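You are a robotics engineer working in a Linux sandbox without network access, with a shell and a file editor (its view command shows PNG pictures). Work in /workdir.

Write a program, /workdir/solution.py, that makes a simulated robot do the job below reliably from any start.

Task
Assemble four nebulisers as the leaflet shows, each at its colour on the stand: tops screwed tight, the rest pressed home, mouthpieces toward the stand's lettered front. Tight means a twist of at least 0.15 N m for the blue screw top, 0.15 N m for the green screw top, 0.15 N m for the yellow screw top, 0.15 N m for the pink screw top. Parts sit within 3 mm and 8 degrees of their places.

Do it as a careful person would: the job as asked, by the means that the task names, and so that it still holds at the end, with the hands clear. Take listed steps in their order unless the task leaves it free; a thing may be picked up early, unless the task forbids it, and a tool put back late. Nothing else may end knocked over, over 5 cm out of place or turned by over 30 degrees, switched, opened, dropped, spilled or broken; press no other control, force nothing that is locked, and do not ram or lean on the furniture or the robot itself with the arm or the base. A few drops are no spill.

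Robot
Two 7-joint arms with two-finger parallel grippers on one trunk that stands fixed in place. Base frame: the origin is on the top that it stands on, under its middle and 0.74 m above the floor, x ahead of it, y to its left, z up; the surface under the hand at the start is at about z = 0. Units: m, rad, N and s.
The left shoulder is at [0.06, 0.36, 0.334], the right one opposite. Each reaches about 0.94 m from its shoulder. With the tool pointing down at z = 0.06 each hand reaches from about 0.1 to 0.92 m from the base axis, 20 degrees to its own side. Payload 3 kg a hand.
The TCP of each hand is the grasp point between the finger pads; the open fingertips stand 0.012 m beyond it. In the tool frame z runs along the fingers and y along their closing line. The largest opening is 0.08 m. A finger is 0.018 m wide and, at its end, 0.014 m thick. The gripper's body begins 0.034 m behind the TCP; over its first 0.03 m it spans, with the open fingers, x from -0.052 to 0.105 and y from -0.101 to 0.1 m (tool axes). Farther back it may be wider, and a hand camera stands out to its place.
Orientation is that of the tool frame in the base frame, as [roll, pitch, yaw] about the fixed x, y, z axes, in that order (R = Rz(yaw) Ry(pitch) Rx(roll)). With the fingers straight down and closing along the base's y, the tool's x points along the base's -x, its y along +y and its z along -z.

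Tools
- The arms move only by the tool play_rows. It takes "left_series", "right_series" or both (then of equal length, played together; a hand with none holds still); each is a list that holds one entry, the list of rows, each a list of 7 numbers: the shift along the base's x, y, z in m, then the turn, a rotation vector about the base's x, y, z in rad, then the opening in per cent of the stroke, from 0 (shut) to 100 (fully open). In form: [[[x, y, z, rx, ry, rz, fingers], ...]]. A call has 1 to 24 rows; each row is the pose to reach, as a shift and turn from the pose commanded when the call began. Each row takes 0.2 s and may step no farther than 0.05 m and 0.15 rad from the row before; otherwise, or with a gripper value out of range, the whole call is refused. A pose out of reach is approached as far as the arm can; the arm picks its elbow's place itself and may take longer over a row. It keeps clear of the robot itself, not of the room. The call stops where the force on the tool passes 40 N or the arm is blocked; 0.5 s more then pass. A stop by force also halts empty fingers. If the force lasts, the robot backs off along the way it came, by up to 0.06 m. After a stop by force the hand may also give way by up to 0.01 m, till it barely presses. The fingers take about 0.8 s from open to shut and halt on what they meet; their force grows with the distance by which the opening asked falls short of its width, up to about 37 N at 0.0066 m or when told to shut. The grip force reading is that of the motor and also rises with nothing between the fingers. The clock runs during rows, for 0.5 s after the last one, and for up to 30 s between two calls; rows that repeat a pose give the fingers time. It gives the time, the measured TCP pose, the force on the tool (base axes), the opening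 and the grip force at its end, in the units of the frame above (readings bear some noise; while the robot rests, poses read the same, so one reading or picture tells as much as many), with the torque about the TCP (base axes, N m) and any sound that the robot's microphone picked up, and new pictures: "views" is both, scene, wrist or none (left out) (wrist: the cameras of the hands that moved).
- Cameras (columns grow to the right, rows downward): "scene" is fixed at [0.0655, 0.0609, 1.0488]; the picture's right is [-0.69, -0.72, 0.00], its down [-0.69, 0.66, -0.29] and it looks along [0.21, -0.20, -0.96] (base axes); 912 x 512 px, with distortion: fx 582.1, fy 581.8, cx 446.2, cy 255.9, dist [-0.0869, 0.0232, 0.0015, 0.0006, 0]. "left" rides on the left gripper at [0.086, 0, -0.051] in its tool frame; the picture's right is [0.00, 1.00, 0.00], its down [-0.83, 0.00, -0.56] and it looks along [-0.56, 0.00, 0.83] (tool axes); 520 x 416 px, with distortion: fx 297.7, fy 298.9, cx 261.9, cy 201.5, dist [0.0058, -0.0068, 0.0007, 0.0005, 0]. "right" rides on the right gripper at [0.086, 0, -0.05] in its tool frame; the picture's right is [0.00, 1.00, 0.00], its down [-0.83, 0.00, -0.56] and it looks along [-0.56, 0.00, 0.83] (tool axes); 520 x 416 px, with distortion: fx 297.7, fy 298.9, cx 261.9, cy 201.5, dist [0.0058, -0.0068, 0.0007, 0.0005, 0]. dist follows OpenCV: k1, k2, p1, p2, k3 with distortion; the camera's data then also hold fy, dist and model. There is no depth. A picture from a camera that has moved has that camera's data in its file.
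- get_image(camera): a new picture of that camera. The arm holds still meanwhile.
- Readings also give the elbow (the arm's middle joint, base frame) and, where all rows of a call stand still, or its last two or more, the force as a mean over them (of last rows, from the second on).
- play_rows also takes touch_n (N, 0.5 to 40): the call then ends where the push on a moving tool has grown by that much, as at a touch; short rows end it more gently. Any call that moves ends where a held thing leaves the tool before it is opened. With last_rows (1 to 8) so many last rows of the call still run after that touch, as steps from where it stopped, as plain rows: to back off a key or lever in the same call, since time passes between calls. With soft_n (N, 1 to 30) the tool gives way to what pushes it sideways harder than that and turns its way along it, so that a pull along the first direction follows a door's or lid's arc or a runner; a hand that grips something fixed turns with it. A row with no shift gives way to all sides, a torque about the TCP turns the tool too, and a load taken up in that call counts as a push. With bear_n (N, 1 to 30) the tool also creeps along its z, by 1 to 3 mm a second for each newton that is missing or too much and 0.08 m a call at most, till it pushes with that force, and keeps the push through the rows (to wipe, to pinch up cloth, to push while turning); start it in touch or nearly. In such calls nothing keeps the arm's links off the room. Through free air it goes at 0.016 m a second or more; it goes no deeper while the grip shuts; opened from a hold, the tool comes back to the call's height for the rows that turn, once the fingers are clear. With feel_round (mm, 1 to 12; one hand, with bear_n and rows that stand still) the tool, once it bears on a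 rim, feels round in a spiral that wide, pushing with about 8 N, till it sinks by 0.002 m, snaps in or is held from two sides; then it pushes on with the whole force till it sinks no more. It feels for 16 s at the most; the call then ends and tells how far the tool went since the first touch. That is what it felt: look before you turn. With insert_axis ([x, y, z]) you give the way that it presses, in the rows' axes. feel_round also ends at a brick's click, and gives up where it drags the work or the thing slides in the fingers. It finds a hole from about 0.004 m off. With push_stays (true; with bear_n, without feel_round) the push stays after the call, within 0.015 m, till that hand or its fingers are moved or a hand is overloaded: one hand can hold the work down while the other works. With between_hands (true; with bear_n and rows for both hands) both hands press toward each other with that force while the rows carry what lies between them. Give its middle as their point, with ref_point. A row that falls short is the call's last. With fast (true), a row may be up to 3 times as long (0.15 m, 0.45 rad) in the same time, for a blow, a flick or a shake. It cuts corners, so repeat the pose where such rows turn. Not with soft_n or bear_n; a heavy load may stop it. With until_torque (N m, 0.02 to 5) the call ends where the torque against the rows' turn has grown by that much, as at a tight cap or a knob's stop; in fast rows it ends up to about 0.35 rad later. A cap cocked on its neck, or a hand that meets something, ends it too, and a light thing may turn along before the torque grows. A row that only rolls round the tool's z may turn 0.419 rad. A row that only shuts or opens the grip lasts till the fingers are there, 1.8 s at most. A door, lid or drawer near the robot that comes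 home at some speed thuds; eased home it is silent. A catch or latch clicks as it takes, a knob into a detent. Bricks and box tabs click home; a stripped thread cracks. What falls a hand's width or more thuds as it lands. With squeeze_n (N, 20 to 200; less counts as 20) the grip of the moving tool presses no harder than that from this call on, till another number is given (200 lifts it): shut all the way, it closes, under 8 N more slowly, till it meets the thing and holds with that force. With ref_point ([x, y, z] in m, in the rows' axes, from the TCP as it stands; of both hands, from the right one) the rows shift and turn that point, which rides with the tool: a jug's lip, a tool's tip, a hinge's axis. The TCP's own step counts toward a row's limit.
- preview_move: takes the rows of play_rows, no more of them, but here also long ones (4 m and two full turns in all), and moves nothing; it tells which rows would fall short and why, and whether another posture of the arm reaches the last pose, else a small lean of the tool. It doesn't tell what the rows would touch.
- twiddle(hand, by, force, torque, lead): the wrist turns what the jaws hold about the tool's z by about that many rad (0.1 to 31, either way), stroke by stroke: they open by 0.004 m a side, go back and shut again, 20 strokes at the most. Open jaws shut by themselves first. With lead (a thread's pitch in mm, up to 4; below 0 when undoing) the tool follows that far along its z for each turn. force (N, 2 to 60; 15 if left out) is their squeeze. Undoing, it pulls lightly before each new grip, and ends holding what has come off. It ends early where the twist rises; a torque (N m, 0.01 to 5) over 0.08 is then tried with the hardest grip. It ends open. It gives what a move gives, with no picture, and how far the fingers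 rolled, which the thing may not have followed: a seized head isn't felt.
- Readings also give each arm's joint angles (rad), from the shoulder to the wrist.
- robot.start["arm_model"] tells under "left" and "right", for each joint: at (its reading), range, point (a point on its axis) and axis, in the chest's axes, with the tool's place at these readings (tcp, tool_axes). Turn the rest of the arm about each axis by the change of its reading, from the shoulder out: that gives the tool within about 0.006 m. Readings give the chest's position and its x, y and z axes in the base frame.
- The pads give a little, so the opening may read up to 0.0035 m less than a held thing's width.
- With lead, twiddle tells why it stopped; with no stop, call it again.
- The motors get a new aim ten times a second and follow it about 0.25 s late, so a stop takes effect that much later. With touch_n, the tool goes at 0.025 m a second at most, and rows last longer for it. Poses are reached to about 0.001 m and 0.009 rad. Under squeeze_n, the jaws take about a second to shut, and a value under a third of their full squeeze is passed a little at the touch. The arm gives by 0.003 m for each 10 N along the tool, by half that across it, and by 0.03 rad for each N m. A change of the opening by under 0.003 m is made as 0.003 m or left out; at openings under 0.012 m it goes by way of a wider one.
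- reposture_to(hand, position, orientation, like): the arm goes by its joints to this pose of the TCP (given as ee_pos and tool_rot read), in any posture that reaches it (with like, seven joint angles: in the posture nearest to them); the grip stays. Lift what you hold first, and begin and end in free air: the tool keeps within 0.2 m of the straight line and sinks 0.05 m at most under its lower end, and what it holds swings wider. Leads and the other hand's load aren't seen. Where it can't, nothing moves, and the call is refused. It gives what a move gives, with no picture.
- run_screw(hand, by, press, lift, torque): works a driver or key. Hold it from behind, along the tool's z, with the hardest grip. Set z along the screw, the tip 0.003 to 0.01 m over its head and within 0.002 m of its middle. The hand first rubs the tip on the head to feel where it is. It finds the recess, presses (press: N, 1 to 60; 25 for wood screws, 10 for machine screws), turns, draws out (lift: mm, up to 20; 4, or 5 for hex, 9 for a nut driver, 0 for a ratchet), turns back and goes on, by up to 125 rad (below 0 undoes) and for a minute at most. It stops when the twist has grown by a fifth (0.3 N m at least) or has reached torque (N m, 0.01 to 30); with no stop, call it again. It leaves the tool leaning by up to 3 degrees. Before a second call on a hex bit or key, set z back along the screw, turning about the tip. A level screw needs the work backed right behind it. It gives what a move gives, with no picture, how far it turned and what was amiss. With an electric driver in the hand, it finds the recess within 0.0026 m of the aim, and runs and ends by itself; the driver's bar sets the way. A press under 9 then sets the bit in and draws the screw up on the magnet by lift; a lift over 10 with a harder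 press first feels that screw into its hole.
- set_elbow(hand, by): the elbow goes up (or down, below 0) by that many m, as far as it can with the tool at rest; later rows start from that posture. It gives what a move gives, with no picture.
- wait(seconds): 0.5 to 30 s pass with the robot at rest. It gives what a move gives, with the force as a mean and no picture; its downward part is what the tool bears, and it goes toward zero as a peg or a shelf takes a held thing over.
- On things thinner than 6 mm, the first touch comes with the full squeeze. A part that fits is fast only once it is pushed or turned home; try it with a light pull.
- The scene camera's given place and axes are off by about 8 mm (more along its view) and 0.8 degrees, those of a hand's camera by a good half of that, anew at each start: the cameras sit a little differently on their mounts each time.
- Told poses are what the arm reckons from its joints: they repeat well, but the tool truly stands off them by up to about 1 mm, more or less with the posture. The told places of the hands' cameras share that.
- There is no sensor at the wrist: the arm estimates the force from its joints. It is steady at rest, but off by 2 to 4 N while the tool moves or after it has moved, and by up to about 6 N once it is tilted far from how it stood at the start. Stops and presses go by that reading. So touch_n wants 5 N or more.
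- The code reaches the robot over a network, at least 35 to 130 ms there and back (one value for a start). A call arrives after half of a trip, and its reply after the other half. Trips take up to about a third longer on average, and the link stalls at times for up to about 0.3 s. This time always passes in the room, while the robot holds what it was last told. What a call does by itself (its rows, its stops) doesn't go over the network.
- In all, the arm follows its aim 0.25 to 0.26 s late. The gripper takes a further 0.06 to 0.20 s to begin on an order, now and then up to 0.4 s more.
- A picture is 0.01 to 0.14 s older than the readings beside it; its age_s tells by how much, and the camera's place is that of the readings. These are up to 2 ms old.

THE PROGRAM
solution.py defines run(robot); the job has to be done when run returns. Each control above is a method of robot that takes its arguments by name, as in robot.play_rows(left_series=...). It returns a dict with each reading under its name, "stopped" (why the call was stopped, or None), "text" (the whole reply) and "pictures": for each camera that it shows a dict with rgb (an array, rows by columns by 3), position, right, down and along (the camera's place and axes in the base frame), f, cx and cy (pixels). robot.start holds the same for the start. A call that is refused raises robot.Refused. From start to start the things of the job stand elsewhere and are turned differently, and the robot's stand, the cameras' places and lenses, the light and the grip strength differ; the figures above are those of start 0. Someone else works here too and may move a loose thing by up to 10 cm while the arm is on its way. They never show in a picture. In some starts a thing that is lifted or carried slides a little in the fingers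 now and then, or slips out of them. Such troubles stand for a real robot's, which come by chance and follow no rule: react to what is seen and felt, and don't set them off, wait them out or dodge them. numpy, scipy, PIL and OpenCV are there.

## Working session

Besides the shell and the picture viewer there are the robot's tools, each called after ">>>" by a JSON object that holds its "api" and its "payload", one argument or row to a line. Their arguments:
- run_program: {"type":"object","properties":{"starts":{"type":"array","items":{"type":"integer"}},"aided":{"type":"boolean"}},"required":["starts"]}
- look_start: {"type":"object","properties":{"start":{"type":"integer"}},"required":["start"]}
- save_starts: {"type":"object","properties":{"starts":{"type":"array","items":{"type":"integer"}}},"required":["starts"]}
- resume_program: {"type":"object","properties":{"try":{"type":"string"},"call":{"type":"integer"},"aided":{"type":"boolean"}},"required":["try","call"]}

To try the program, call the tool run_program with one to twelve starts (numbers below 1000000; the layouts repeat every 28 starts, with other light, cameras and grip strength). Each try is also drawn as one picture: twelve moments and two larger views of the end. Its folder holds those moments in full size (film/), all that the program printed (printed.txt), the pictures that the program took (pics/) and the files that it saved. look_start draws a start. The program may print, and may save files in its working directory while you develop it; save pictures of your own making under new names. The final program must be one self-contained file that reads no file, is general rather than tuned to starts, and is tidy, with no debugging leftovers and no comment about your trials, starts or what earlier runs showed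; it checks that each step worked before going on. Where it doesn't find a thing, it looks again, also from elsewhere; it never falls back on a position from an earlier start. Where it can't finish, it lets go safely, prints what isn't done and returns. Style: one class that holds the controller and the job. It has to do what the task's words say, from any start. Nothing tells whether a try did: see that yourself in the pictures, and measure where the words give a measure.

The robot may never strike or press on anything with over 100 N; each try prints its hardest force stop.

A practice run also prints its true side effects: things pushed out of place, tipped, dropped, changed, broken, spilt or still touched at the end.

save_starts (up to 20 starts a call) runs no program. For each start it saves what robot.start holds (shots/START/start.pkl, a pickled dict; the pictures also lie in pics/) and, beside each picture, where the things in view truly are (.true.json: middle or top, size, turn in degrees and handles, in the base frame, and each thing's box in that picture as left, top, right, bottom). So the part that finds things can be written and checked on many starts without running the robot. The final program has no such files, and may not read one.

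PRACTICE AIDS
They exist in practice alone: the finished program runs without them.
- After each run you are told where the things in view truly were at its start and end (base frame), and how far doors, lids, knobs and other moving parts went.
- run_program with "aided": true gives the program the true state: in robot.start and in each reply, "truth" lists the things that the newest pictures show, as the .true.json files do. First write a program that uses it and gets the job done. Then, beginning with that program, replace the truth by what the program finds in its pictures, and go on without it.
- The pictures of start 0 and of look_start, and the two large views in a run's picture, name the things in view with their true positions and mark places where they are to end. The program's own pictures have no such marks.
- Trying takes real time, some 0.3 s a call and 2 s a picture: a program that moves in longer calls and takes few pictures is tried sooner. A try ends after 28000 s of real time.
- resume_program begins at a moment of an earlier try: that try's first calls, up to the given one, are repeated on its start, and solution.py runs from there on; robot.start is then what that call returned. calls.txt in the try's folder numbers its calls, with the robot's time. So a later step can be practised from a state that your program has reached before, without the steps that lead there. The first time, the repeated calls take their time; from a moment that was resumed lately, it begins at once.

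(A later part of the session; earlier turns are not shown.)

```bash
cd /workdir && cat src/40_find.py src/50_survey.py
```

```text
    # ---- Finding things ----

    def plan(self, views, images, height):
        """Images of the views laid on a level plane; nan where a view doesn't show a cell."""
        points = (GRID + height * UP).reshape(-1, 3)
        layers = np.full((len(views), len(points)), np.nan, np.float32)
        for layer, view, image in zip(layers, views, images):
            near = np.flatnonzero(length(points - view.at) < 0.6)
            pixels = self.project(view, points[near])
            shown = self.in_sight(view, points[near], pixels)
            column, row = np.round(pixels[shown]).astype(int).T
            layer[near[shown]] = image[row, column]
        return layers.reshape((len(views),) + GRID.shape[:2])

    def consensus(self, views, images, height):
        """The mean of the images on a level plane, played down where few views show a cell."""
        layers = self.plan(views, images, height)
        return np.nansum(layers, 0) / (np.isfinite(layers).sum(0) + 0.5)

    def hidden(self, view):
        """An image that is nan where known things show, and zero elsewhere."""
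        image = np.zeros(view.signals["white"].shape, np.uint8)
        for thing in self.things():
            for _, _, hull in self.hulls(view, thing):
                cv2.fillConvexPoly(image, np.round(hull).astype(np.int32), 1)
        return np.where(cv2.dilate(image, np.ones((7, 7))), np.nan, 0)

    @staticmethod
    def peaks(score, least, most, apart):
        """The places of the highest peaks on the grid."""
        cells = np.argwhere((score == ndimage.maximum_filter(score, 3)) & (score > least))
        spots = []
        for i, j in sorted(cells, key=lambda cell: -score[tuple(cell)]):
            if len(spots) < most and all(length(GRID[i, j] - spot) > apart for spot in spots):
                spots.append(GRID[i, j])
        return spots

    def labels(self, view):
        """Colours and places of the patches in a view that have about a label's size."""
        at, axes = self.eye(view)
        found = []
        for colour in COLOURS:
            _, _, stats, middles = cv2.connectedComponentsWithStats(view.masks[colour].astype(np.uint8))
            for area, pixel in zip(stats[1:, 4], middles[1:]):
                ray = axes @ np.append((pixel - view.middle) / view.focus, 1)
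                depth = (SLAB_TOP - at[2]) / ray[2]
                if depth > 0 and 0.00015 < area * depth ** 2 / view.focus.prod() / -ray[2] < 0.0008:
                    found.append((colour, at + depth * ray))
        return found

    def find_stand(self, views):
        """The stand as pairs of its labels suggest it and all its edges confirm it, or None."""
        guesses = []
        for view in views:
            for (one, here), (other, there) in combinations(self.labels(view), 2):
                apart = (PEGS[other] - PEGS[one])[0]
                if one != other and abs(length(there - here) - abs(apart)) < 0.012:
                    along = (there - here) / apart
                    R = turn("z", np.arctan2(along[1], along[0]))
                    p = (here + there - R @ (label(one) + label(other)).mean(0)) / 2
                    guess = Record(kind="stand", colour=None, p=p, R=R)
                    guesses.append(self.fit([view], guess, [0.01, 0.01, 0.01, 0, 0, 0.1], 0.006))
        best = max(guesses, key=lambda guess: guess.score ** 3 * guess.seen, default=None)
        return moved(best, np.append(best.p[:2], SLAB_TOP), best.R) if best and best.score > 0.55 else None

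    def find_leaflet(self, views):
        """Find the leaflet by its lower edge and corners, where the bright paper meets the darker table."""
        layers = self.plan(views, [np.log(view.signals["white"] + 10) for view in views], 0)
        layers = ndimage.correlate(layers, np.full((1, 5, 5), 1 / 25))
        half, steps = int(LEAFLET_WIDTH / 2 / CELL) - 3, []
        for side in (1, -1, 0):
            outside = np.roll(layers, 7, axis=1)
            step = layers - (np.maximum(outside, np.roll(layers, -7 * side, axis=2)) if side else outside)
            step = np.nansum(step, 0) / (np.isfinite(step).sum(0) + 0.2) * ~self.on_slab(GRID, 0.03)
            steps.append(np.roll(step, -side * half, axis=1))
        *corners, edge = [ndimage.maximum_filter(step, (9, 3)) for step in steps]
        ahead = (GRID[..., 0] > 0.35) & (abs(GRID[..., 1]) < 0.3)
        score = np.minimum(np.minimum(*corners), ndimage.percentile_filter(edge, 15, (1, 2 * half))) * ahead
        if score.max() > 0.14:
            row, column = np.unravel_index(score.argmax(), score.shape)
            nearer = min(step[row - 4:row + 5, column].argmax() for step in steps[:2]) + row - 4
            self.furnish(GRID[nearer, 0, 0] - 4 * CELL, GRID[0, column, 1], 0.015)

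    def open_cells(self):
        """The cells of the grid that neither the robot nor the leaflet takes up."""
        x, y = GRID[..., 0], GRID[..., 1]
        free = length(GRID) > 0.07
        for shoulder in SHOULDER.values():
            free &= np.hypot(np.maximum(0, x - shoulder[0]), y - shoulder[1]) > 0.09
        return free & ((x < self.bay.x + 0.01) | (abs(y - self.bay.y) > LEAFLET_WIDTH / 2 + self.bay.doubt))

    def find_clutter(self, views):
        """Find the trays' rims, coloured things that are no parts, and level places."""
        free = self.open_cells()
        known = [self.hidden(view) for view in views]
        slopes = [abs(self.slope(view)) / (view.signals["white"] + 40) for view in views]
        rough = self.consensus(views, [np.minimum(1, slope / 0.5) + gone for slope, gone in zip(slopes, known)], 0.01)
        rims = np.zeros(rough.shape, np.uint8)
        lines = cv2.HoughLinesP(((rough > 0.5) & free).astype(np.uint8), 1, np.pi / 360, 30, None, 40, 6)
        for line in [] if lines is None else lines[:, 0].tolist():
            cv2.line(rims, line[:2], line[2:], 1)
        found = [balls(GRID[rims > 0] + 0.011 * UP, 0.001)[::2]]
        tinted = [(abs(view.tint) > 0.22) + gone for view, gone in zip(views, known)]
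        heap = free
        for height in (0.01, 0.028, 0.045):
            heap = ndimage.binary_opening(heap & (self.consensus(views, tinted, height) > 0.6), np.ones((7, 7)))
            found.append(balls(GRID[::4, ::4][heap[::4, ::4]] + height * UP, 0.005))
        self.clutter = np.vstack(found)
        plain = [(slope < 0.2) & (abs(view.tint) < 0.09) for view, slope in zip(views, slopes)]
        plain = ndimage.binary_closing(self.consensus(views, plain, 0.002) > 0.62) & (rims == 0) & free
        self.level = ndimage.distance_transform_edt(plain) * CELL > 0.028

    @staticmethod
    def slope(view):
        return cv2.Sobel(view.signals["white"], -1, 1, 0) + 1j * cv2.Sobel(view.signals["white"], -1, 0, 1)

    def rings(self, view, radius, height):
        """How much each pixel of a view from above looks like the middle of a colourless ring."""
        slope = self.slope(view)
        grain = slope ** 2 / (abs(slope) ** 2 + 400) * (abs(view.tint) < 0.15)
        radius *= view.focus[0] / (view.at[2] - height)
        steps = np.arange(-int(radius) - 2, int(radius) + 3)
        spokes = steps + 1j * steps[:, None]
        ring = np.exp(-(abs(spokes) - radius) ** 2)
        ring = ring / ring.sum() * np.exp(2j * np.angle(spokes))
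        return cv2.dilate(cv2.filter2D(grain.real, -1, ring.real) + cv2.filter2D(grain.imag, -1, ring.imag), None)

    def candidates(self, views, colour, fallen):
        """The places where parts of a colour may stand, or lie if fallen."""
        known = [self.hidden(view) for view in views]
        free = self.open_cells()
        images = [view.masks[colour] + gone for view, gone in zip(views, known)]
        if colour != "white":
            return self.peaks(ndimage.gaussian_filter(self.consensus(views, images, 0.016), 2) * free, 0.4, 8, 0.025)
        if fallen:
            score = ndimage.grey_opening(self.consensus(views, images, 0.009), 3)
            return self.peaks(ndimage.gaussian_filter(score, 1.5) * free, 0.12, 16, 0.025)
        score = sum(self.consensus(views, [self.rings(view, radius, height) + gone
                                           for view, gone in zip(views, known)], height)
                    for radius, height in ((0.0063, 0.038), (0.0107, 0.004)))
        return self.peaks(score * free, 0.5, 10, 0.015)

    def on_slab(self, points, margin=0.0):
        return (abs((points - self.stand.p) @ self.stand.R)[..., :2] < SLAB_HALF + margin).all(-1)

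    def ground(self, spot):
        """The spot on the stand's slab, or else between the table's top and a tray's floor."""
        return np.append(spot[:2], SLAB_TOP if self.on_slab(spot) else 0.75 * TRAY_FLOOR)

    def headings(self, views, part, spot):
        """A part turned about the vertical and shifted round a spot in the three ways that best cover its colour."""
        turns = turn("z", YAWS)
        shifts = spot + lattice((-0.012, 0.012, 7), (-0.012, 0.012, 7), (0, 0, 1))
        points = ((skin_of(part)[::5, :3] - spot) @ turns.swapaxes(1, 2))[:, None] + shifts[:, None]
        cover = sum(self.sample(view.masks[part.colour].astype(np.float32), self.project(view, points)).mean(-1)
                    for view in views)
        return [moved(part, shifts[cover[i].argmax()] + turns[i] @ (part.p - spot), turns[i] @ part.R)
                for i in np.argsort(-cover.max(1))[:3]]

    def guesses(self, views, kind, colour, spot, fallen):
        """The best fit of a part at a spot, upright or in its other ways of resting."""
        spot = self.ground(spot)
        views = [view for view in views if self.in_sight(view, spot[None], self.project(view, spot[None]), 8)[0]]
        views = sorted(views, key=lambda view: length(view.at - spot))[:5]
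        if len(views) < 2:
            return []
        fits = []
        for tilt, roll in np.radians(RESTS[kind]) if fallen else [(0, 0)]:
            part = resting(kind, colour, spot, turn("y", tilt) @ turn("z", roll))
            turning = kind == "mouthpiece" or np.sin(tilt) > 0.1
            if turning:
                starts = [(start, 0.006) for start in self.headings(views, part, spot)]
            else:
                starts = ([(moved(part, part.p + 0.005 * side, part.R), 0.008) for side in CIRCLE[::8]]
                          + [(moved(part, part.p + by * UP, part.R), 0.003) for by in (-0.003, 0.001)])
            fits += [self.fit(views[:3], start, [0.01, 0.01, 0.001, 0, 0, 0.5 * turning], reach, rounds=4)
                     for start, reach in starts]
        play = [0.005, 0.005, 0.003, 0.2 * fallen, 0.2 * fallen, 0.2 * (fallen or kind == "mouthpiece")]
        for keep, reach, others in ((3 + 2 * fallen, 0.003 + 0.003 * fallen, ()), (1, 0.003, self.things())):
            fits = [self.fit(views, guess, play, reach, others, shake=SHAKE)
                    for guess in sorted(fits, key=lambda guess: -guess.score)[:keep]]
        best = fits[0]
        sunk = spot[2] - skin_of(best)[:, 2].min()
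        best.p = best.p + sunk * UP
        return [best] if abs(sunk) < 0.008 else []

    def missing(self):
        """Kinds and colours of the parts that are neither seated nor found."""
        wanted = [(kind, "white" if kind == "cone" else colour) for kind, colour in STEPS
                  if (kind, colour) not in self.seated]
        for part in self.parts:
            if (part.kind, part.colour) in wanted:
                wanted.remove((part.kind, part.colour))
        return wanted

    def find_parts(self, views, close=()):
        """Find the loose parts anew, first those that stand; return the spots that want a closer look."""
        self.parts, doubts, every = [], [], [*views, *close]
        due = self.place_of(*STEPS[len(self.seated)])
        for colours in (COLOURS, ["white"]):
            for fallen, least in ((False, 0.6), (True, 0.5)):
                fits = []
                for colour in colours:
                    kinds = sorted({kind for kind, own in self.missing() if own == colour})
                    for spot in self.candidates(views, colour, fallen) if kinds else []:
                        for kind in kinds:
                            fits += self.guesses(every, kind, colour, spot, False)
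                            fits += self.guesses(every, kind, colour, spot, True) if fallen else []
                    if fallen and colour == due.colour and due.kind in kinds:
                        fits.append(self.fit(every, due, [0.002, 0.002, 0.006, 0.1, 0.1, 0], 0.008, self.things(),
                                             shake=SHAKE))
                limit = len(doubts) + 2 + sum(colour in colours for _, colour in self.missing())
                for fit in sorted(fits, key=lambda fit: -fit.score):
                    middle = middle_of(fit)
                    taken = (fit.score > least and (fit.kind, fit.colour) in self.missing()
                             and all(length(middle - middle_of(part)) > 0.02 for part in self.parts))
                    if taken:
                        self.parts.append(fit)
                    unsure = fit.score > 0.3 if fallen else taken and fit.score < 0.66
                    if unsure and len(doubts) < limit and all(length(middle - spot) > 0.04 for spot in doubts):
                        doubts.append(middle)
        return doubts

    # ---- Looking round ----

    @staticmethod
    def aim(target, distance, yaw, pitch=0.0):
        """The pose in which a hand's camera faces a target; a pitch of zero looks straight down."""
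        R = tool(yaw, CAMERA_LEAN - pitch)
        return target - R @ (distance * turn("y", -CAMERA_LEAN)[:, 2] + CAMERA_AT), R

    def visit(self, hand, poses):
        """A list of the view from the handiest of the poses, or an empty one."""
        room = self.room()
        ways = [self.chain(hand, [pose], room) for pose in poses if self.hand_gap(*pose, STROKE, room) > 0.015]
        for _, q in sorted(ways, key=lambda way: way[0])[:3]:
            if q is not None and self.travel(hand, q):
                return [self.look(hand)]
        return []

    def hands(self):
        """Both hands, the one that isn't resting first."""
        return sorted(SIDE, key=lambda hand: -length(self.joints(hand) - self.rest[hand]))

    def inspect(self, target, distance=0.22, hands=None):
        """Views of a point from three sides, by the nearer hand if it can."""
        views = []
        for hand in hands or sorted(SIDE, key=lambda hand: length(target - SHOULDER[hand])):
            for away, pitch in ((distance, 0.08 / distance), (distance, -0.3), (1.4 * distance, 0.8)):
                for side in YAWS[::8]:
                    if len(views) < 3:
                        views += self.visit(hand, [self.aim(target, away, side + by, pitch)
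                                                   for by in (0, 0.3, -0.3, 0.6, -0.6)])
        return views

    def survey(self, shift, height):
        """Views of the whole table from above."""
        views = []
        for hand in self.hands():
            self.fingers(hand, STROKE)
            for x, y in ((0.3, 0.02), (0.42, 0.22), (0.38, 0.46), (0.22, 0.48), (0.22, 0.22)):
                target = np.array([x + shift[0], (y + shift[1]) * SIDE[hand] - 0.05, 0])
                views += self.visit(hand, [self.aim(target, height, yaw) for yaw in YAWS[::2]])
        return views

    def calibrate(self, hand, views):
        """Calibrate a hand's camera on the stand's labels, seen from all round."""
        views = [view for view in views if view.hand == hand]
        heading = rotvec(self.stand.R)[2]
        for yaw in heading + YAWS[::6]:
            views += self.visit(hand, [(self.stand.p + 0.11 * UP, tool(yaw + by)) for by in (0.3, -0.3, 0)])
        for yaw in heading + YAWS[6::12]:
            views += self.visit(hand, [self.aim(self.stand.p, 0.22, yaw + by) for by in (0, -0.5, 0.5)])
        for reach in (0.014, 0.002):
            stand = self.fit(views, self.stand, [0.01, 0.01, 0.0003, 0, 0, 0.05], reach, rounds=8, shake=SHAKE, lens=True)
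            self.stand = moved(stand, np.append(stand.p[:2], SLAB_TOP), stand.R)
        if self.stand.score < 0.85:
            self.lens[hand] = np.zeros(10)
            raise RuntimeError("the stand's labels don't agree between the views")

    def regain_stand(self, hand):
        """Find the stand again from farther off."""
        views = self.inspect(self.stand.p, 0.38, [hand])
        stand = self.find_stand(views)
        if stand is None:
            raise RuntimeError("the stand is not to be seen")
        self.stand = self.fit(views, stand, [0.01, 0.01, 0.0003, 0, 0, 0.05], 0.006)

    def take_stock(self):
        """Find the stand and the parts, looking again from elsewhere for what is missing."""
        views, close = [], []
        for shift, height in (((0, 0), 0.36), ((-0.07, 0.12), 0.32), ((0.05, -0.1), 0.3)):
            views += self.survey(shift, height)
            stand = self.find_stand(views)
            if stand is None:
                continue
            self.stand = stand
            self.find_leaflet(views)
            for hand in self.hands():
                if not self.lens[hand].any():
                    self.calibrate(hand, views)
            self.stand = self.fit(views, self.stand, [0.01, 0.01, 0.0003, 0, 0, 0.05], 0.006)
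            doubts = self.find_parts(views, close)
            self.find_clutter(views)
            if doubts:
                close += [view for spot in doubts for view in self.inspect(spot)]
                self.find_parts(views, close)
                self.find_clutter(views)
            self.stale = False
            if not self.missing() and self.bay.doubt < 0.1:
                return
        if self.stale:
            raise RuntimeError("the stand is not to be seen")
```

```bash
cd /workdir && cat src/60_ways.py
```

```text
    # ---- Choosing how to take and put a part ----

    def dislike(self, hand, p, R):
        """The cost of a pose for being like those that have been tried in this step."""
        return sum(3 for own, at, axes in self.shunned
                   if own == hand and length(at - p) < 0.1 and np.trace(axes.T @ R) > 2.8)

    def handiest(self, hand, options, room, start=None):
        """Of the options (a pose each, with its opening, rise, retreat and cost), the cheapest that is clear."""
        for option in options:
            wrist = option.p - WRIST_TO_TCP[2] * option.R[:, 2] - SHOULDER[hand]
            strain = max(0, 0.3 - length(wrist[:2]), length(wrist) - 0.66)
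            option.cost += 15 * strain + self.dislike(hand, option.p, option.R)
        best, tries = None, 0
        for option in sorted(options, key=lambda option: option.cost):
            least = best.cost if best else np.inf
            if tries == 50 or least < option.cost + 0.8:
                break
            gap = self.hand_gap(option.p, option.R, option.opening, room)
            option.cost += 4 * max(0, 1 - gap / 0.006) ** 2
            poses = [(option.p + share * option.rise * UP, option.R) for share in (1, 0.5, 0)]
            between = [0.012 * UP, 0.028 * UP] + [-share * option.retreat * option.R[:, 2] for share in (0.4, 1)]
            if (gap > 0.0007 and option.cost + 0.8 < least and self.hand_gap(*poses[0], option.opening, room) > 0.004
                    and all(self.hand_gap(option.p + by, option.R, option.opening, room) > 0 for by in between)):
                tries += 1
                cost, option.q = self.chain(hand, poses, room, start)
                option.cost += cost
                if option.cost < least:
                    best = option
        return best

    @staticmethod
    def takes(part, lean, askew):
        """Groups of poses in which a hand that leans so can take a part; one grip to a group."""
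        axis = part.R[:, 2]
        if tilt_of(part) < 0.3:
            height, width = GRIPS[part.kind]
            if part.kind != "mouthpiece":
                # A hand that leans far may also take it with the fingertips alone.
                return [[Record(p=part.p + (height - back) * axis - back * R[:, 2], R=R, width=width)
                         for R in part.R @ tool(YAWS, lean)] for back in {0, 0.005 * (lean > 0.7)}]
            # Askew, the pads keep behind the spout so that they meet the round base.
            return [[Record(p=part.p + part.R @ [0, 0.012 * abs(by), height - 0.009 * abs(by)], width=width,
                            R=part.R @ tool(yaw + by, lean))] for yaw in YAWS[6::12] for by in {askew, -askew}]
        groups = []
        heading = np.arctan2(axis[1], axis[0])
        fingertip = 0.012 * np.cos(lean) + 0.009 * abs(np.sin(lean))
        for height, width in FALLEN_GRIPS[part.kind]:
            for yaws in [[heading], [heading + np.pi]] if axis[2] > -0.95 else [YAWS]:
                for depth in (0.009, 0.006, 0.0035):
                    p = part.p + height * axis + (fingertip - depth) * UP
                    if p[2] - fingertip > skin_of(part)[:, 2].min() + 0.0015:
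                        groups.append([Record(p=p, R=tool(yaw, lean), width=width) for yaw in yaws])
        return groups

    def way(self, part, leans, goals, askew=0.0):
        """The handiest way to take a part and to put it at one of the goals, or None.

        goals gives, for the part as it is held, the poses at which it may be put.
        """
        room, others = self.room(), self.room(without=part)
        best = None
        for lean in leans:
            awkward = 8 * (abs(lean) - abs(leans[0])) * (leans[0] == 0)
            if best and best.cost < awkward + 3:
                break
            for hand in SIDE:
                for group in self.takes(part, lean, askew):
                    for take in group:
                        take.opening, take.rise, take.retreat, take.cost = take.width + 0.012, 0.07, 0, awkward
                    take = self.handiest(hand, group, room)
                    if take and (not best or take.cost + 1 < best.cost):
                        held = moved(part, (part.p - take.p) @ take.R, take.R.T @ part.R)
                        held.hand, held.width, held.lean = hand, take.width, lean
                        put = self.put(held, goals, others, take.q)
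                        if put and (not best or take.cost + put.cost < best.cost):
                            best = Record(held=held, take=take, put=put, goals=goals, cost=take.cost + put.cost)
        return best

    @staticmethod
    def holding(held, goal):
        """The hand's pose that brings the held part to a goal."""
        R = goal.R @ held.R.T
        return goal.p - R @ held.p, R

    def put(self, held, goals, room, start):
        options = []
        for goal, rise, cost in goals(held):
            p, R = self.holding(held, goal)
            options.append(Record(p=p, R=R, opening=held.width + 0.008, rise=rise, retreat=RETREAT, cost=cost))
        return self.handiest(held.hand, options, room, start)

    def seat_goals(self, kind, colour, held):
        """The poses of a part that rests on its place, with the rise that clears all the stacks."""
        place = self.place_of(kind, colour)
        tallest = max([MOUTHS[kind]] + [skin_of(self.place_of(*step))[:, 2].max() for step in self.seated])
        p = place.p + (THREAD if kind == "top" else 0.001) * UP
        return [(moved(place, p, place.R @ turn("z", yaw)), tallest + 0.018 - p[2], 0)
                for yaw in ([0] if kind == "mouthpiece" else YAWS)]

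    def places(self, without=None):
        """Level spots with room round them, also when the nebulisers stand, and headings; the roomiest first."""
        room = np.vstack([self.room(without)] + [skin_of(self.place_of("top", colour)) for colour in COLOURS])
        room = room[room[:, 2] < 0.1]
        spots = GRID[::8, ::8][self.level[::8, ::8]]
        spots = spots[(abs(spots[:, 0] - 0.32) < 0.16) & (abs(spots[:, 1] - self.bay.y) < TABLE_HALF - 0.03)]
        rating = []
        for spot in spots:
            apart = length(room[:, :2] - spot[:2]) - room[:, 3]
            reach = min(length(spot[:2] - shoulder[:2]) for shoulder in SHOULDER.values())
            rating.append(min(0.12, apart[room[:, 2] > 0.02].min()) + 0.3 * min(0.06, apart.min())
                          + 0.5 * min(0, reach - 0.32) if apart.min() > 0.022 and reach > 0.26 else -1)
        chosen = []
        for i in np.argsort(rating)[::-1]:
            if rating[i] > 0.02 and len(chosen) < 12 and all(length(spots[i] - spot) > 0.06 for spot in chosen):
                chosen.append(spots[i])
        return [(spot, heading) for spot in chosen for heading in YAWS[::2]]

    def hemmed_in(self, part):
        """Whether a mouthpiece stands where the nebulisers will keep a hand from coming straight down on it."""
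        if part.kind != "mouthpiece" or tilt_of(part) > 0.3 or self.on_slab(part.p):
            return False
        stacks = np.vstack([skin_of(self.place_of("valve", colour)) for colour in COLOURS])
        return all(self.hand_gap(take.p, take.R, take.width + 0.012, stacks) < 0.006 for take, in self.takes(part, 0, 0))

    def table_goals(self, places, tilts, held):
        """The poses of a held part set down at the places (spot and heading), tipped to one of the tilts."""
        axis = tool(0, held.lean) @ held.R[:, 2]
        tipped = np.arctan2(axis[0], axis[2])
        goals = []
        for tilt, cost in tilts:
            for side in (1, -1):
                lean = held.lean + np.angle(np.exp(1j * (side * tilt - tipped)))
                if abs(lean) < 1.2 and (side * tipped >= 0 or abs(tipped) > 2.6):
                    for i, (spot, heading) in enumerate(places):
                        goal = resting(held.kind, held.colour, spot, tool(heading + np.pi * (side < 0), lean) @ held.R)
                        goals.append((goal, 0.06, cost + i / 60 + 6 * self.hemmed_in(goal)))
        return goals

    def way_round(self, part):
        """A way to make a part easier to take: stand it up, lay it down or shift it."""
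        tilt, room = tilt_of(part), self.room(without=part)
        places = self.places(without=part)
        gentle = (0, 0.25, -0.25, 0.45, -0.45, 0.6, -0.6, 0.75, 0.9, 1.05)
        steep = (0.93, 0.85, 0.75, -0.5, -0.4)
        if tilt < 0.3:
            goals = partial(self.table_goals, self.places(), [(0, 0)])
            ways = (self.way(part, gentle, goals, askew) for askew in (0, 0.25, 0.45))
            return next(filter(None, ways), None)
        if tilt < 2.6:
            way = self.way(part, steep, partial(self.table_goals, places, STANDING))
            if way:
                return way
        # A part is laid down only where a hand can lean far enough to stand it up.
        leaning = partial(Record, opening=0.06, rise=0.07, retreat=0, cost=0)
        places = [(spot, heading) for spot, heading in places if any(
            self.handiest(hand, [leaning(p=spot + 0.025 * UP, R=tool(heading, 0.85))], room) for hand in SIDE)]
        if tilt < 2.6:
            return self.way(part, gentle, partial(self.table_goals, places, [(tilt, 0)]))
        lying = np.radians(RESTS[part.kind][0][0])
        return self.way(part, steep, partial(self.table_goals, places, [(lying + by, 9 * by) for by in (0, 0.2, 0.4)]))
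```

```bash
cd /workdir && cat src/70_job.py; cat dev/drops.py dev/wrap.py
```

```text
    # ---- Handling ----

    def reach(self, hand, p, R=None, within=0.0007):
        if not self.move(hand, p, R, within):
            raise RuntimeError("a pose is out of reach")

    def go(self, hand, q):
        if not self.travel(hand, q):
            raise RuntimeError("there is no clear way for the arm")

    def feel(self, hand, rise, touch=9, stride=0.002):
        """Go slowly up or down until something resists; tell whether it did."""
        return bool(self.play(hand, rise * UP, stride=stride, still=0, touch_n=touch))

    def rise(self, hand, height):
        self.move(hand, self.pose(hand)[0] + height * UP, within=0.01)

    def glances(self, hand):
        """Views from either side of where a hand stands, and from farther back if it leans."""
        (p, R), room, views = self.pose(hand), self.room(), []
        back = -0.06 * R[:, 2] * [1, 1, 0]
        for side in (1, -1):
            aside = 0.035 * side * R[:, 1]
            clear = (at for at in (p + back + aside, p + back, p + aside)
                     if self.hand_gap(at, R, self.width(hand), room) > 0.008
                     and np.isfinite(self.chain(hand, [(p, R), (at, R)], room)[0]))
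            self.move(hand, next(clear, p), R)
            views.append(self.look(hand))
        self.move(hand, p, R)
        return views

    def refit(self, views, part, reach):
        """Follow a part in close views; tell how far it was off."""
        fallen = tilt_of(part) > 0.05
        tipping = 0.05 * (fallen or part.p[2] > 0.03)
        play = [0.01, 0.01, 0.002, tipping, tipping, 0.2 * (fallen or part.kind == "mouthpiece")]
        seen = self.fit(views, part, play, reach, self.things(part), swell=0.6)
        last = self.fit(views[-1:], seen, [0.001] * 3 + [0] * 3, 0.002, self.things(part), swell=1)
        if (last if last.seen > 20 else seen).score < 0.4:
            raise RuntimeError("a part is not where it was")
        off = length(middle_of(seen) - middle_of(part))
        part.p, part.R = seen.p, seen.R
        return off

    def in_hand(self, view):
        """The held part as a view shows it."""
        twist = 0.02 * (self.held.kind == "mouthpiece" or abs(self.held.lean) > 0.1)
        play = [0.0005, 0.0003, 0.003, 0.003, 0.02, twist]
        return self.fit([view], view.held[0], play, 0.007, [self.stand], axes=view.R, rounds=9)

    def has_slid(self, view):
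        """Make sure that the part is still held; tell whether it has slid, and follow it if so."""
        held = self.held
        if abs(self.width(held.hand) - held.width) > 0.005 + 0.1 * held.width:
            raise RuntimeError("the fingers don't hold the part as they should")
        seen = self.in_hand(view)
        before, now = (self.project(view, skin_of(part)[:, :3]) for part in (view.held[0], seen))
        slid = seen.score > 0.5 and length(now - before).max() > 5
        if slid:
            held.p, held.R, view.held = (seen.p - view.p) @ view.R, view.R.T @ seen.R, [seen]
        return slid

    def grip(self, part, way):
        """Look closely at a part and take hold of it; return False if the way has to be planned anew."""
        held, take, hand = way.held, way.take, way.held.hand
        self.shunned.append((hand, take.p, take.R))
        self.fingers(hand, take.opening)
        if not self.travel(hand, take.q):
            return False
        views = self.glances(hand)
        for reach, within in ((0.01, 0.002), (0.003, 0.0005)):
            if self.refit(views, part, reach) > 0.005:
                self.shunned.pop()
                return False
            p, R = self.holding(held, part)
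            above = max(0.01, skin_of(part)[:, 2].max() + 0.022 - p[2])
            if not self.move(hand, p + above * UP, turn("z", rotvec(R @ take.R.T)[2]) @ take.R, within):
                return False
            views += [self.look(hand)] if len(views) == 2 else []
        if self.feel(hand, -above, 12, 0.003):
            raise RuntimeError("the fingers met something on the way down")
        self.fingers(hand, 0)
        if abs(self.width(hand) - held.width) > 0.004:
            self.fingers(hand, take.opening)
            raise RuntimeError("the fingers missed the part")
        p, R = self.pose(hand)
        held.p, held.R = (part.p - p) @ R, R.T @ part.R
        # Closing, the fingers bring the part's axis midway between them.
        held.p[1] -= (held.p - held.R[:, 2] * (held.p @ held.R[:, 2]))[1]
        self.parts = [other for other in self.parts if other is not part]
        self.held = held
        return True

    def carry(self, goals):
        """Take the held part over the handiest of the goals; return the way to put it there, and a view."""
        hand = self.held.hand
        for _ in range(5):
            put = self.put(self.held, goals, self.room(), self.joints(hand))
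            if put is None:
                break
            if self.travel(hand, put.q):
                view = self.look(hand)
                if self.has_slid(view):
                    continue
                self.shunned.append((hand, put.p, put.R))
                return put, view
            self.shunned.append((hand, put.p, put.R))
        raise RuntimeError("there is nowhere to put the part")

    def let_go(self, part):
        """Open a little so that the part settles, then as far as it takes to back away along the fingers."""
        hand, self.held = self.held.hand, None
        self.parts.append(part)
        self.opening[hand] = self.width(hand) + 0.004
        self.play(hand, still=4)
        (p, R), room = self.pose(hand), self.room()
        way_out = np.linspace(p, p - RETREAT * R[:, 2], 6)
        self.fingers(hand, max(np.linspace(self.width(hand) + 0.005, STROKE, 8), key=lambda opening: min(
            0.004, *(self.hand_gap(at, R, opening, room) for at in way_out)) - 0.02 * opening))
        self.move(hand, way_out[-1], within=0.01, stride=0.012)

    def set_down(self, goals):
        """Put the held part on the table and see how it stands."""
        hand = self.held.hand
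        put, _ = self.carry(goals)
        self.reach(hand, put.p + 0.025 * UP, put.R, 0.002)
        self.feel(hand, -0.036, 6, 0.0015)
        part = self.carried()
        if tilt_of(part) < 0.4:
            part.R = righted(part.R)
        part.p[2] += self.ground(part.p)[2] - skin_of(part)[:, 2].min()
        self.let_go(part)
        self.refit([self.look(hand)], part, 0.008)

    def put_aside(self):
        """Set the held part down, upright if that can be done."""
        self.held.width = self.width(self.held.hand)
        tilts = STANDING + [(tilt_of(self.carried()), 12), (np.pi / 2, 15)]
        self.set_down(partial(self.table_goals, self.places(), tilts))

    # ---- Assembling ----

    def sight_stand(self, views, reach):
        """Follow the stand in close views; tell whether it is where it was."""
        level = moved(self.stand, np.append(self.stand.p[:2], SLAB_TOP), self.stand.R)
        stand = self.fit(views, level, [0.005, 0.005, 0.001, 0, 0, 0.03], reach, self.parts)
        if stand.score > 0.45:
            self.stand = stand
        return stand.score > 0.45

    def sight_place(self, views, kind, colour):
        """A part's place as the nebuliser under it shows it."""
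        stack = Record(**{**vars(self.stand), "colour": colour})
        return self.place_of(kind, colour, self.fit(views, stack, [0.001, 0.001, 0.0003, 0, 0, 0], 0.002, self.parts))

    def line_up(self, kind, colour, views):
        """Bring the held part over its place, just above the tip that it goes over."""
        place = self.sight_place(views, kind, colour)
        if kind != "mouthpiece":
            place.R = righted(self.carried().R)
        place.p[2] += MOUTHS[kind] - SEATS[kind] + 0.005
        self.reach(self.held.hand, *self.holding(self.held, place), 0.0004 if len(views) > 1 else 0.002)

    def proud(self, kind):
        """How far the held part is above its seat."""
        return self.carried().p[2] - SEATS[kind] - self.stand.p[2] + SLAB_TOP

    def insert(self, kind):
        """Lower the held part onto its place, feeling for it if need be; tell whether it went on."""
        hand = self.held.hand
        slack = 0.0075
        self.sounds = ""
        self.feel(hand, -self.proud(kind) - 0.005)
        if self.proud(kind) > slack:
            self.play(hand, still=5, bear_n=10, feel_round=3, insert_axis=[0, 0, -1])
            if self.proud(kind) < MOUTHS[kind] - SEATS[kind] - 0.002:
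                self.feel(hand, -self.proud(kind) - 0.005)
        return self.proud(kind) < slack

    def relax(self, hand):
        """Take back most of the push that a press leaves in the arm."""
        self.play(hand, GIVE * max(0, self.now[hand + "_contact_force"][2] - 4) * UP)

    def resists(self, hand):
        """Whether the held part withstands a light pull."""
        before = self.pose(hand)[0][2]
        self.play(hand, 0.0035 * UP, stride=0.001, still=2)
        fast = self.pose(hand)[0][2] - before < 0.0014
        self.play(hand, -0.0035 * UP)
        return fast

    def press(self, hand):
        """Press the held part down until it snaps home, harder if need be; tell whether it is fast."""
        if "snap" not in self.sounds:
            self.play(hand, still=12, bear_n=29, soft_n=4, insert_axis=[0, 0, -1])
            self.relax(hand)
        if "snap" not in self.sounds:
            self.feel(hand, -0.014, 32, 0.0006)
            self.relax(hand)
        return "snap" in self.sounds or self.resists(hand)

    def set_on(self, kind, colour):
        """Carry the held part to its place, put it on and press it home."""
        hand = self.held.hand
        for _ in range(5):
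            put, view = self.carry(partial(self.seat_goals, kind, colour))
            before = self.place_of(kind, colour).p
            if not self.sight_stand([view], 0.008):
                self.regain_stand(hand)
            elif length(self.place_of(kind, colour).p - before) < 0.006:
                self.line_up(kind, colour, [view])
                views = [view, self.look(hand)]
                self.has_slid(views[1])
                if self.sight_stand(views[1:], 0.003) and self.sight_stand(views, 0.003):
                    self.line_up(kind, colour, views)
                    if self.insert(kind) and (kind in ("cone", "top") or self.press(hand)):
                        return
                self.rise(hand, put.p[2] + put.rise - self.pose(hand)[0][2])
        raise RuntimeError("the part would not go on")

    def tighten(self, top):
        """Screw a top down by its skirt; tell whether the twist was reached."""
        room = self.room(without=top)
        height, width = SKIRT_GRIP
        p, ways = top.p + height * UP, []
        for yaw in YAWS:
            sweep = [(p - THREAD * UP, tool(yaw - by)) for by in (0, 0.4, 0.8, 1.2)]
            if min(self.hand_gap(*pose, width + 0.022, room) for pose in sweep) > 0.001:
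                for change, hand in enumerate(self.hands()):
                    cost, q = self.chain(hand, [(p + 0.05 * UP, tool(yaw)), sweep[0], sweep[-1]], room)
                    ways.append((cost + change + self.dislike(hand, p, tool(yaw)), q, hand, yaw))
        cost, q, hand, yaw = min(ways, key=lambda way: way[0], default=[np.inf] * 4)
        if not np.isfinite(cost):
            raise RuntimeError("a top is out of reach for screwing")
        self.shunned.append((hand, p, tool(yaw)))
        self.fingers(hand, width + 0.014)
        self.go(hand, q)
        self.refit(self.glances(hand), top, 0.005)
        p = top.p + height * top.R[:, 2]
        self.reach(hand, p + 0.02 * UP, tool(yaw))
        if self.feel(hand, -0.02, 12, 0.003):
            raise RuntimeError("the fingers met something on the way down")
        for _ in range(14):
            stopped = self.call("twiddle", hand=hand, by=1.0, force=20, torque=TWIST, lead=1000 * THREAD)
            self.opening[hand] = self.width(hand)
            if stopped:
                break
            p[2] = max(self.pose(hand)[0][2], SEATS["top"] + height - 0.001)
            self.reach(hand, p, tool(yaw))
        self.rise(hand, 0.06)
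        return "torque asked for" in (stopped or "")

    def judge(self, kind, colour, part):
        """Look at a part that has been put on its place, and count its step as done if it sits right."""
        hand = self.hands()[0]
        near = length(self.pose(hand)[0] - part.p) < 0.12
        views = [self.look(hand)] if near else self.inspect(middle_of(part))
        if not (views and self.sight_stand(views, 0.005)):
            raise RuntimeError("the stand is not where it was")
        place = self.sight_place(views, kind, colour)
        play = [0.001, 0.001, 0.004, 0.05, 0.05, 0.2 * (kind == "mouthpiece")]
        seen = self.fit(views, place, play, 0.005, self.things(part), swell=1)
        off = seen.p - place.p
        if seen.score < 0.35 or length(off[:2]) > 0.003 or off[2] > 0.003 or length(rotvec(seen.R @ place.R.T)) > 0.13:
            self.fast.discard((kind, colour))
            raise RuntimeError("the part doesn't sit right")
        self.parts = [other for other in self.parts if other is not part]
        self.seated.append((kind, colour))

    def advance(self, kind, colour):
        """Do the next thing that a step needs: make its part handy, put it on, screw it down or check it."""
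        place = self.place_of(kind, colour)
        part = min((part for part in self.parts if (part.kind, part.colour) == (kind, place.colour)),
                   key=lambda part: length(part.p - place.p) + tilt_of(part), default=None)
        if part is None:
            raise RuntimeError("the part is not to be seen")
        placed = length(part.p - place.p) < 0.009 and tilt_of(part) < 0.2
        if placed and ((kind, colour) in self.fast or (kind == "top" and self.tighten(part))):
            self.fast.add((kind, colour))
            self.judge(kind, colour, part)
            return
        self.fast.discard((kind, colour))
        goals = partial(self.seat_goals, kind, colour)
        direct = tilt_of(part) < 0.3 and self.way(part, (0, 0.2, -0.2, 0.35, -0.35, 0.5, -0.5), goals)
        ways = [direct] if direct and direct.take.cost < 8.5 else [direct, self.way_round(part)]
        way = min(filter(None, ways), key=lambda way: way.take.cost - (way is direct), default=None)
        if not way:
            raise RuntimeError("the part is out of reach")
        hand = way.held.hand
        if not self.grip(part, way):
            return
        if not (placed and self.resists(hand)):
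            self.rise(hand, way.take.rise)
            if way is not direct:
                self.set_down(way.goals)
                return
            self.set_on(kind, colour)
        if kind != "top":
            self.fast.add((kind, colour))
        self.let_go(self.place_of(kind, colour) if kind != "top" else self.carried())

    # ---- The job ----

    def prepare(self):
        """Move a part that will be hard to take once the nebulisers have grown; tell whether one was tackled."""
        for part in self.parts if self.chores > 0 else []:
            way = (tilt_of(part) > 0.3 or self.hemmed_in(part)) and self.way_round(part)
            if way:
                self.chores -= 1
                if self.grip(part, way):
                    self.rise(way.held.hand, way.take.rise)
                    self.set_down(way.goals)
                return True
        return False

    def wake(self):
        """Lift both hands and draw them back from the wall."""
        for hand in SIDE:
            x, y, z = self.pose(hand)[0]
            self.move(hand, np.array([min(x, 0.38), y, max(z, 0.34)]), within=0.01)

    def withdraw(self):
        """After a mishap: lift the hand clear, and see whether it still holds its part."""
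        hand = self.hands()[0]
        self.stale = True
        with suppress(RuntimeError):
            self.play(hand, max(0, 0.17 - self.pose(hand)[0][2]) * UP, stride=0.02, still=4)
        if self.held and self.width(self.held.hand) < 0.004:
            self.held = None

    def do_step(self, kind, colour):
        """Keep at a step until it is done or patience runs out; tell whether it is done."""
        self.shunned, self.bumps = [], np.zeros((0, 4))
        patience, prepared = 36, False
        while (kind, colour) not in self.seated and patience > 0:
            patience -= 1
            try:
                if self.held:
                    self.put_aside()
                if self.stale:
                    self.take_stock()
                prepared = prepared or not self.prepare()
                if prepared:
                    self.advance(kind, colour)
            except (RuntimeError, self.robot.Refused) as trouble:
                print(f"{colour} {kind}: {trouble}")
                patience -= 2
                self.withdraw()
        return (kind, colour) in self.seated

    def work(self):
        with suppress(RuntimeError):
            self.wake()
        for step in STEPS:
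            if not self.do_step(*step):
                print("not done:", ", ".join(f"{colour} {kind}" for kind, colour in STEPS[len(self.seated):]))
                break
        with suppress(RuntimeError):
            if self.held:
                self.feel(self.held.hand, -self.pose(self.held.hand)[0][2], 6)
                self.let_go(self.carried())
        for hand in self.hands():
            with suppress(RuntimeError):
                self.travel(hand, self.rest[hand])


def run(robot):
    Nebulisers(robot).work()
_MAXT = 16
_set_on = Nebulisers.set_on
def _setup(n):
    rng = n._rng = np.random.default_rng(int(abs(n.pose('left')[0].sum()) * 1e4) + int(np.asarray(n.robot.start['pictures']['left']['rgb']).sum()) % 1000)
    n._plan = {STEPS[4 * k + rng.integers(4)]: rng.choice(['tilt', 'tilt', 'plain', 'over']) for k in rng.choice(5, 3, replace=False)}
    _L(n, 'plan', n._plan)
def set_on(n, kind, colour):
    mode = n._plan.pop((kind, colour), None); hand = n.held.hand; rng = n._rng
    if mode:
        if mode == 'over':
            n.carry(partial(n.seat_goals, kind, colour))
            n.move(hand, n.pose(hand)[0] + np.append(rng.normal(0, 0.015, 2), 0.01))
        else:
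            p, R = n.pose(hand); room = n.room()
            for i in range(30):
                at, axes = p + np.append(rng.normal(0, 0.02, 2), rng.uniform(0, 0.04)), R @ turn('y', (mode == 'tilt') * rng.choice([-1, 1]) * rng.uniform(0.4, 0.9))
                if n.hand_gap(at, axes, 0.08, room) > 0.015 and np.isfinite(n.chain(hand, [(p, R), (at, axes)], room)[0]):
                    n.move(hand, at, axes); break
        _L(n, 'DROP', mode, _d(n.carried()))
        held, n.held = n.held, None
        n.fingers(hand, STROKE); n.call('wait', seconds=1); n.fingers(hand, 0); n.held = held
        raise RuntimeError('a part slipped out of the fingers')
    return _set_on(n, kind, colour)
Nebulisers.set_on = set_on


# ---- DEV WRAPPER ----
import pickle as _pk, zlib as _z, base64 as _b, time as _tm, traceback as _tb
np.set_printoptions(precision=1, suppress=True, linewidth=220)
_F = open('trace.txt', 'w'); _S = {}; _H = []; _STOP = 99; _T = [0]; _MAXT = 12
def _L(n, *a):
    print('%4d %6.1f' % (n.robot.count, n.now['time']), *a, file=_F, flush=True)
class _Robot:
    def __init__(s, r): s.r = r; s.start = r.start; s.Refused = r.Refused; s.count = 0; s.pics = []; s.truth = {}
    def __getattr__(s, name):
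        def f(**k):
            try:
                out = getattr(s.r, name)(**k)
            except s.Refused as e:
                print('%4d' % s.count, '      REFUSED', name, k.get('hand'), np.round(k.get('position', 0), 3).tolist(), np.round(k.get('like', 0), 2).tolist(), 'from', np.round(s.n.joints(k.get('hand', 'left')), 2).tolist(), str(e)[:260], file=_F, flush=True)
                raise
            s.count += 1
            if name == 'reposture_to' and abs(np.array(out[k['hand'] + '_joint angles']) - k['like']).max() > 0.35:
                print('%4d' % s.count, '      other posture', np.round(k['like'], 2).tolist(), np.round(out[k['hand'] + '_joint angles'], 2).tolist(), file=_F, flush=True)
            if name == 'get_image':
                s.pics.append((s.count, s.n.tag, k['camera'], {**{a: b for a, b in s.n.now.items() if a not in ('pictures', 'truth', 'text')}, **out}))
                s.truth = out.get('truth', [])
            elif out.get('stopped') or out.get('heard') or name == 'twiddle' or 'bear_n' in k:
                h = k.get('hand') or [x for x in SIDE if x + '_series' in k][0] if name != 'wait' else s.n.hands()[0]
                print('%4d %6.1f' % (s.count, out['time']), '   >', name, h[0], [x for x in k if x not in ('hand', 'views', 'position', 'like', 'orientation', 'insert_axis') and 'series' not in x][:2], np.array(out[h + '_ee_pos']) * 1000, 'F', out[h + '_contact_force'], 'w', out[h + '_grip_width'], 'q7 %.2f' % out[h + '_joint angles'][6],
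                      {x: str(out[x]).replace('the force on the tool changed by as much as was asked', 'touch')[:90].split('; the comm')[0] for x in out if out[x] and not any(x.startswith(y) for y in ('left', 'right', 'chest', 'text', 'pictures', 'truth', 'time', 'stops so', 'stopped ('))}, file=_F, flush=True)
            return out
        return f
def _d(x):
    if isinstance(x, Record):
        if hasattr(x, 'take'): return 'way %s lean %.2f cost %.1f+%.1f take %s put %s' % (x.held.hand, x.held.lean, x.take.cost, x.put.cost, x.take.p * 1000, x.put.p * 1000)
        if hasattr(x, 'kind'): return '%s %s %s tilt %.1f yaw %.1f sc %.2f/%d' % (x.colour, x.kind, x.p * 1000, np.degrees(tilt_of(x)), np.degrees(np.arctan2(x.R[1, 0], x.R[0, 0])), getattr(x, 'score', 0), getattr(x, 'seen', 0))
        return '.'
    if isinstance(x, (list, tuple, partial)) : return '.'
    return str(x)
def _truth(n, r):
    return ['truth-est %s z %s yaw %s tilt %s' % ((q['centre'] - middle_of(r)) * 1000, q['foot_top_z'], q['yaw'], q['tilt']) for q in n.robot.truth if length(middle_of(r) - q['centre']) < 0.01]
def _wrap(name):
    g = getattr(Nebulisers, name)
    def f(n, *a, **k):
        if name == 'advance' or (name == 'prepare' and n.chores and any(tilt_of(p) > 0.3 or n.hemmed_in(p) for p in n.parts)):
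            if len(n.seated) >= _STOP or _T[0] > _MAXT: raise KeyboardInterrupt
            n.tag = ' '.join(a) or 'prepare'; _L(n, '==', n.tag)
            _S[n.robot.count] = _z.compress(_pk.dumps({k: v for k, v in vars(n).items() if k not in ('robot', 'now', '_last')})), {k: v for k, v in n.now.items() if k not in ('pictures', 'truth', 'text')}
        if name == 'take_stock': n.tag = 'stock'
        t = _tm.process_time()
        try: r = g(n, *a, **k)
        except RuntimeError:
            if name in ('refit', 'judge'):
                _L(n, '  ', name, 'FAILED', _d(n._last), 'truth', [(q['name'], q['centre'], q['tilt']) for q in n.robot.truth if length(middle_of(n._last) - q['centre']) < 0.03])
            raise
        t = _tm.process_time() - t
        if name == 'fit': n._last = r; return r
        if name == 'take_stock':
            _L(n, 'stock cpu %.0f' % t, _d(n.stand), 'bay %.3f %.3f' % (n.bay.x, n.bay.y), 'missing', n.missing(), ' '.join('%s%s:%.2f%s' % (p.colour[0], p.kind[:3], p.score, '(%d)' % np.degrees(tilt_of(p)) if tilt_of(p) > 0.05 else '') for p in n.parts))
        elif name == 'route':
            if r is None: _L(n, '   no route', a[0], np.round(n.joints(a[0]), 2).tolist(), np.round(a[1], 2).tolist())
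        elif name == 'in_hand':
            v = a[0]; loc = lambda x: (x - v.p) @ v.R * 1000; c = n.carried()
            px = length(n.project(v, skin_of(c)[:, :3]) - n.project(v, skin_of(r)[:, :3])).max()
            tr = [(loc(np.array(q['centre'])), q['tilt']) for q in n.robot.truth if length(middle_of(c) - q['centre']) < 0.015]
            _L(n, '  in_hand px %.1f sc %.2f/%d' % (px, r.score, r.seen), 'mid', loc(middle_of(c)), '->', loc(middle_of(r)), 'tilt %.1f -> %.1f' % (np.degrees(tilt_of(c)), np.degrees(tilt_of(r))), 'truth', *tr[:1])
            _H.append((n.robot.count, Record(**vars(n.held)), tr))
        elif name == 'sight_stand': _L(n, ' ', name, r, _d(n.stand))
        elif name == 'insert': _L(n, ' ', name, r, 'proud %.1f' % (1000 * n.proud(a[0])))
        elif name == 'press': _L(n, ' ', name, r, 'proud %.1f' % (1000 * n.proud(n.held.kind)))
        elif name == 'grip': _L(n, ' ', name, r, _d(n.held) if r else '', 'w %.4f' % n.width(a[1].held.hand))
        elif name == 'find_parts':
            if r: _L(n, '  doubts', [np.round(x * 1000).astype(int).tolist() for x in r], [_d(p) for p in n.parts if tilt_of(p) > 0.05 or p.score < 0.66])
        elif name == 'refit': _L(n, '  refit off %.1f' % (1000 * r), _d(moved(n._last, a[1].p, a[1].R)), *_truth(n, a[1]))
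        elif name == 'judge': _L(n, '  judge', _d(n._last), 'off', (n._last.p - n.place_of(*a[:2]).p) * 1000, *_truth(n, n._last))
        elif name not in ('advance', 'prepare'): _L(n, ' ', name, _d(r), 'cpu %.0f' % t if t > 3 else '')
        return r
    setattr(Nebulisers, name, f)
for _m in ('fit', 'route', 'advance', 'take_stock', 'way', 'refit', 'in_hand', 'grip', 'sight_stand', 'insert', 'press', 'resists', 'tighten', 'judge', 'find_parts', 'regain_stand', 'put_aside', 'set_down', 'prepare'):
    if hasattr(Nebulisers, _m): _wrap(_m)
_print = print
def run(robot):
    global print
    r = _Robot(robot); n = Nebulisers(r); r.n = n; n.tag = ''
    def print(*a, **k):
        if 'file' in k: return _print(*a, **k)
        _T[0] += 1; _L(n, '!!', *a); _print(int(n.now['time']), *a)
    try:
        _setup(n); vars(n).setdefault('chores', 8)
        n.work()
    except KeyboardInterrupt:
        pass
    except Exception:
        _L(n, _tb.format_exc()); _print(_tb.format_exc()[-600:])
    finally:
        [_pk.dump((r.pics[i:i + 40], n.lens), open('log%02d.pkl' % (i // 40), 'wb')) for i in range(0, len(r.pics), 40)]; _pk.dump(_S, open('states.pkl', 'wb')); _pk.dump(_H, open('held.pkl', 'wb'))
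def _setup(n): pass
```

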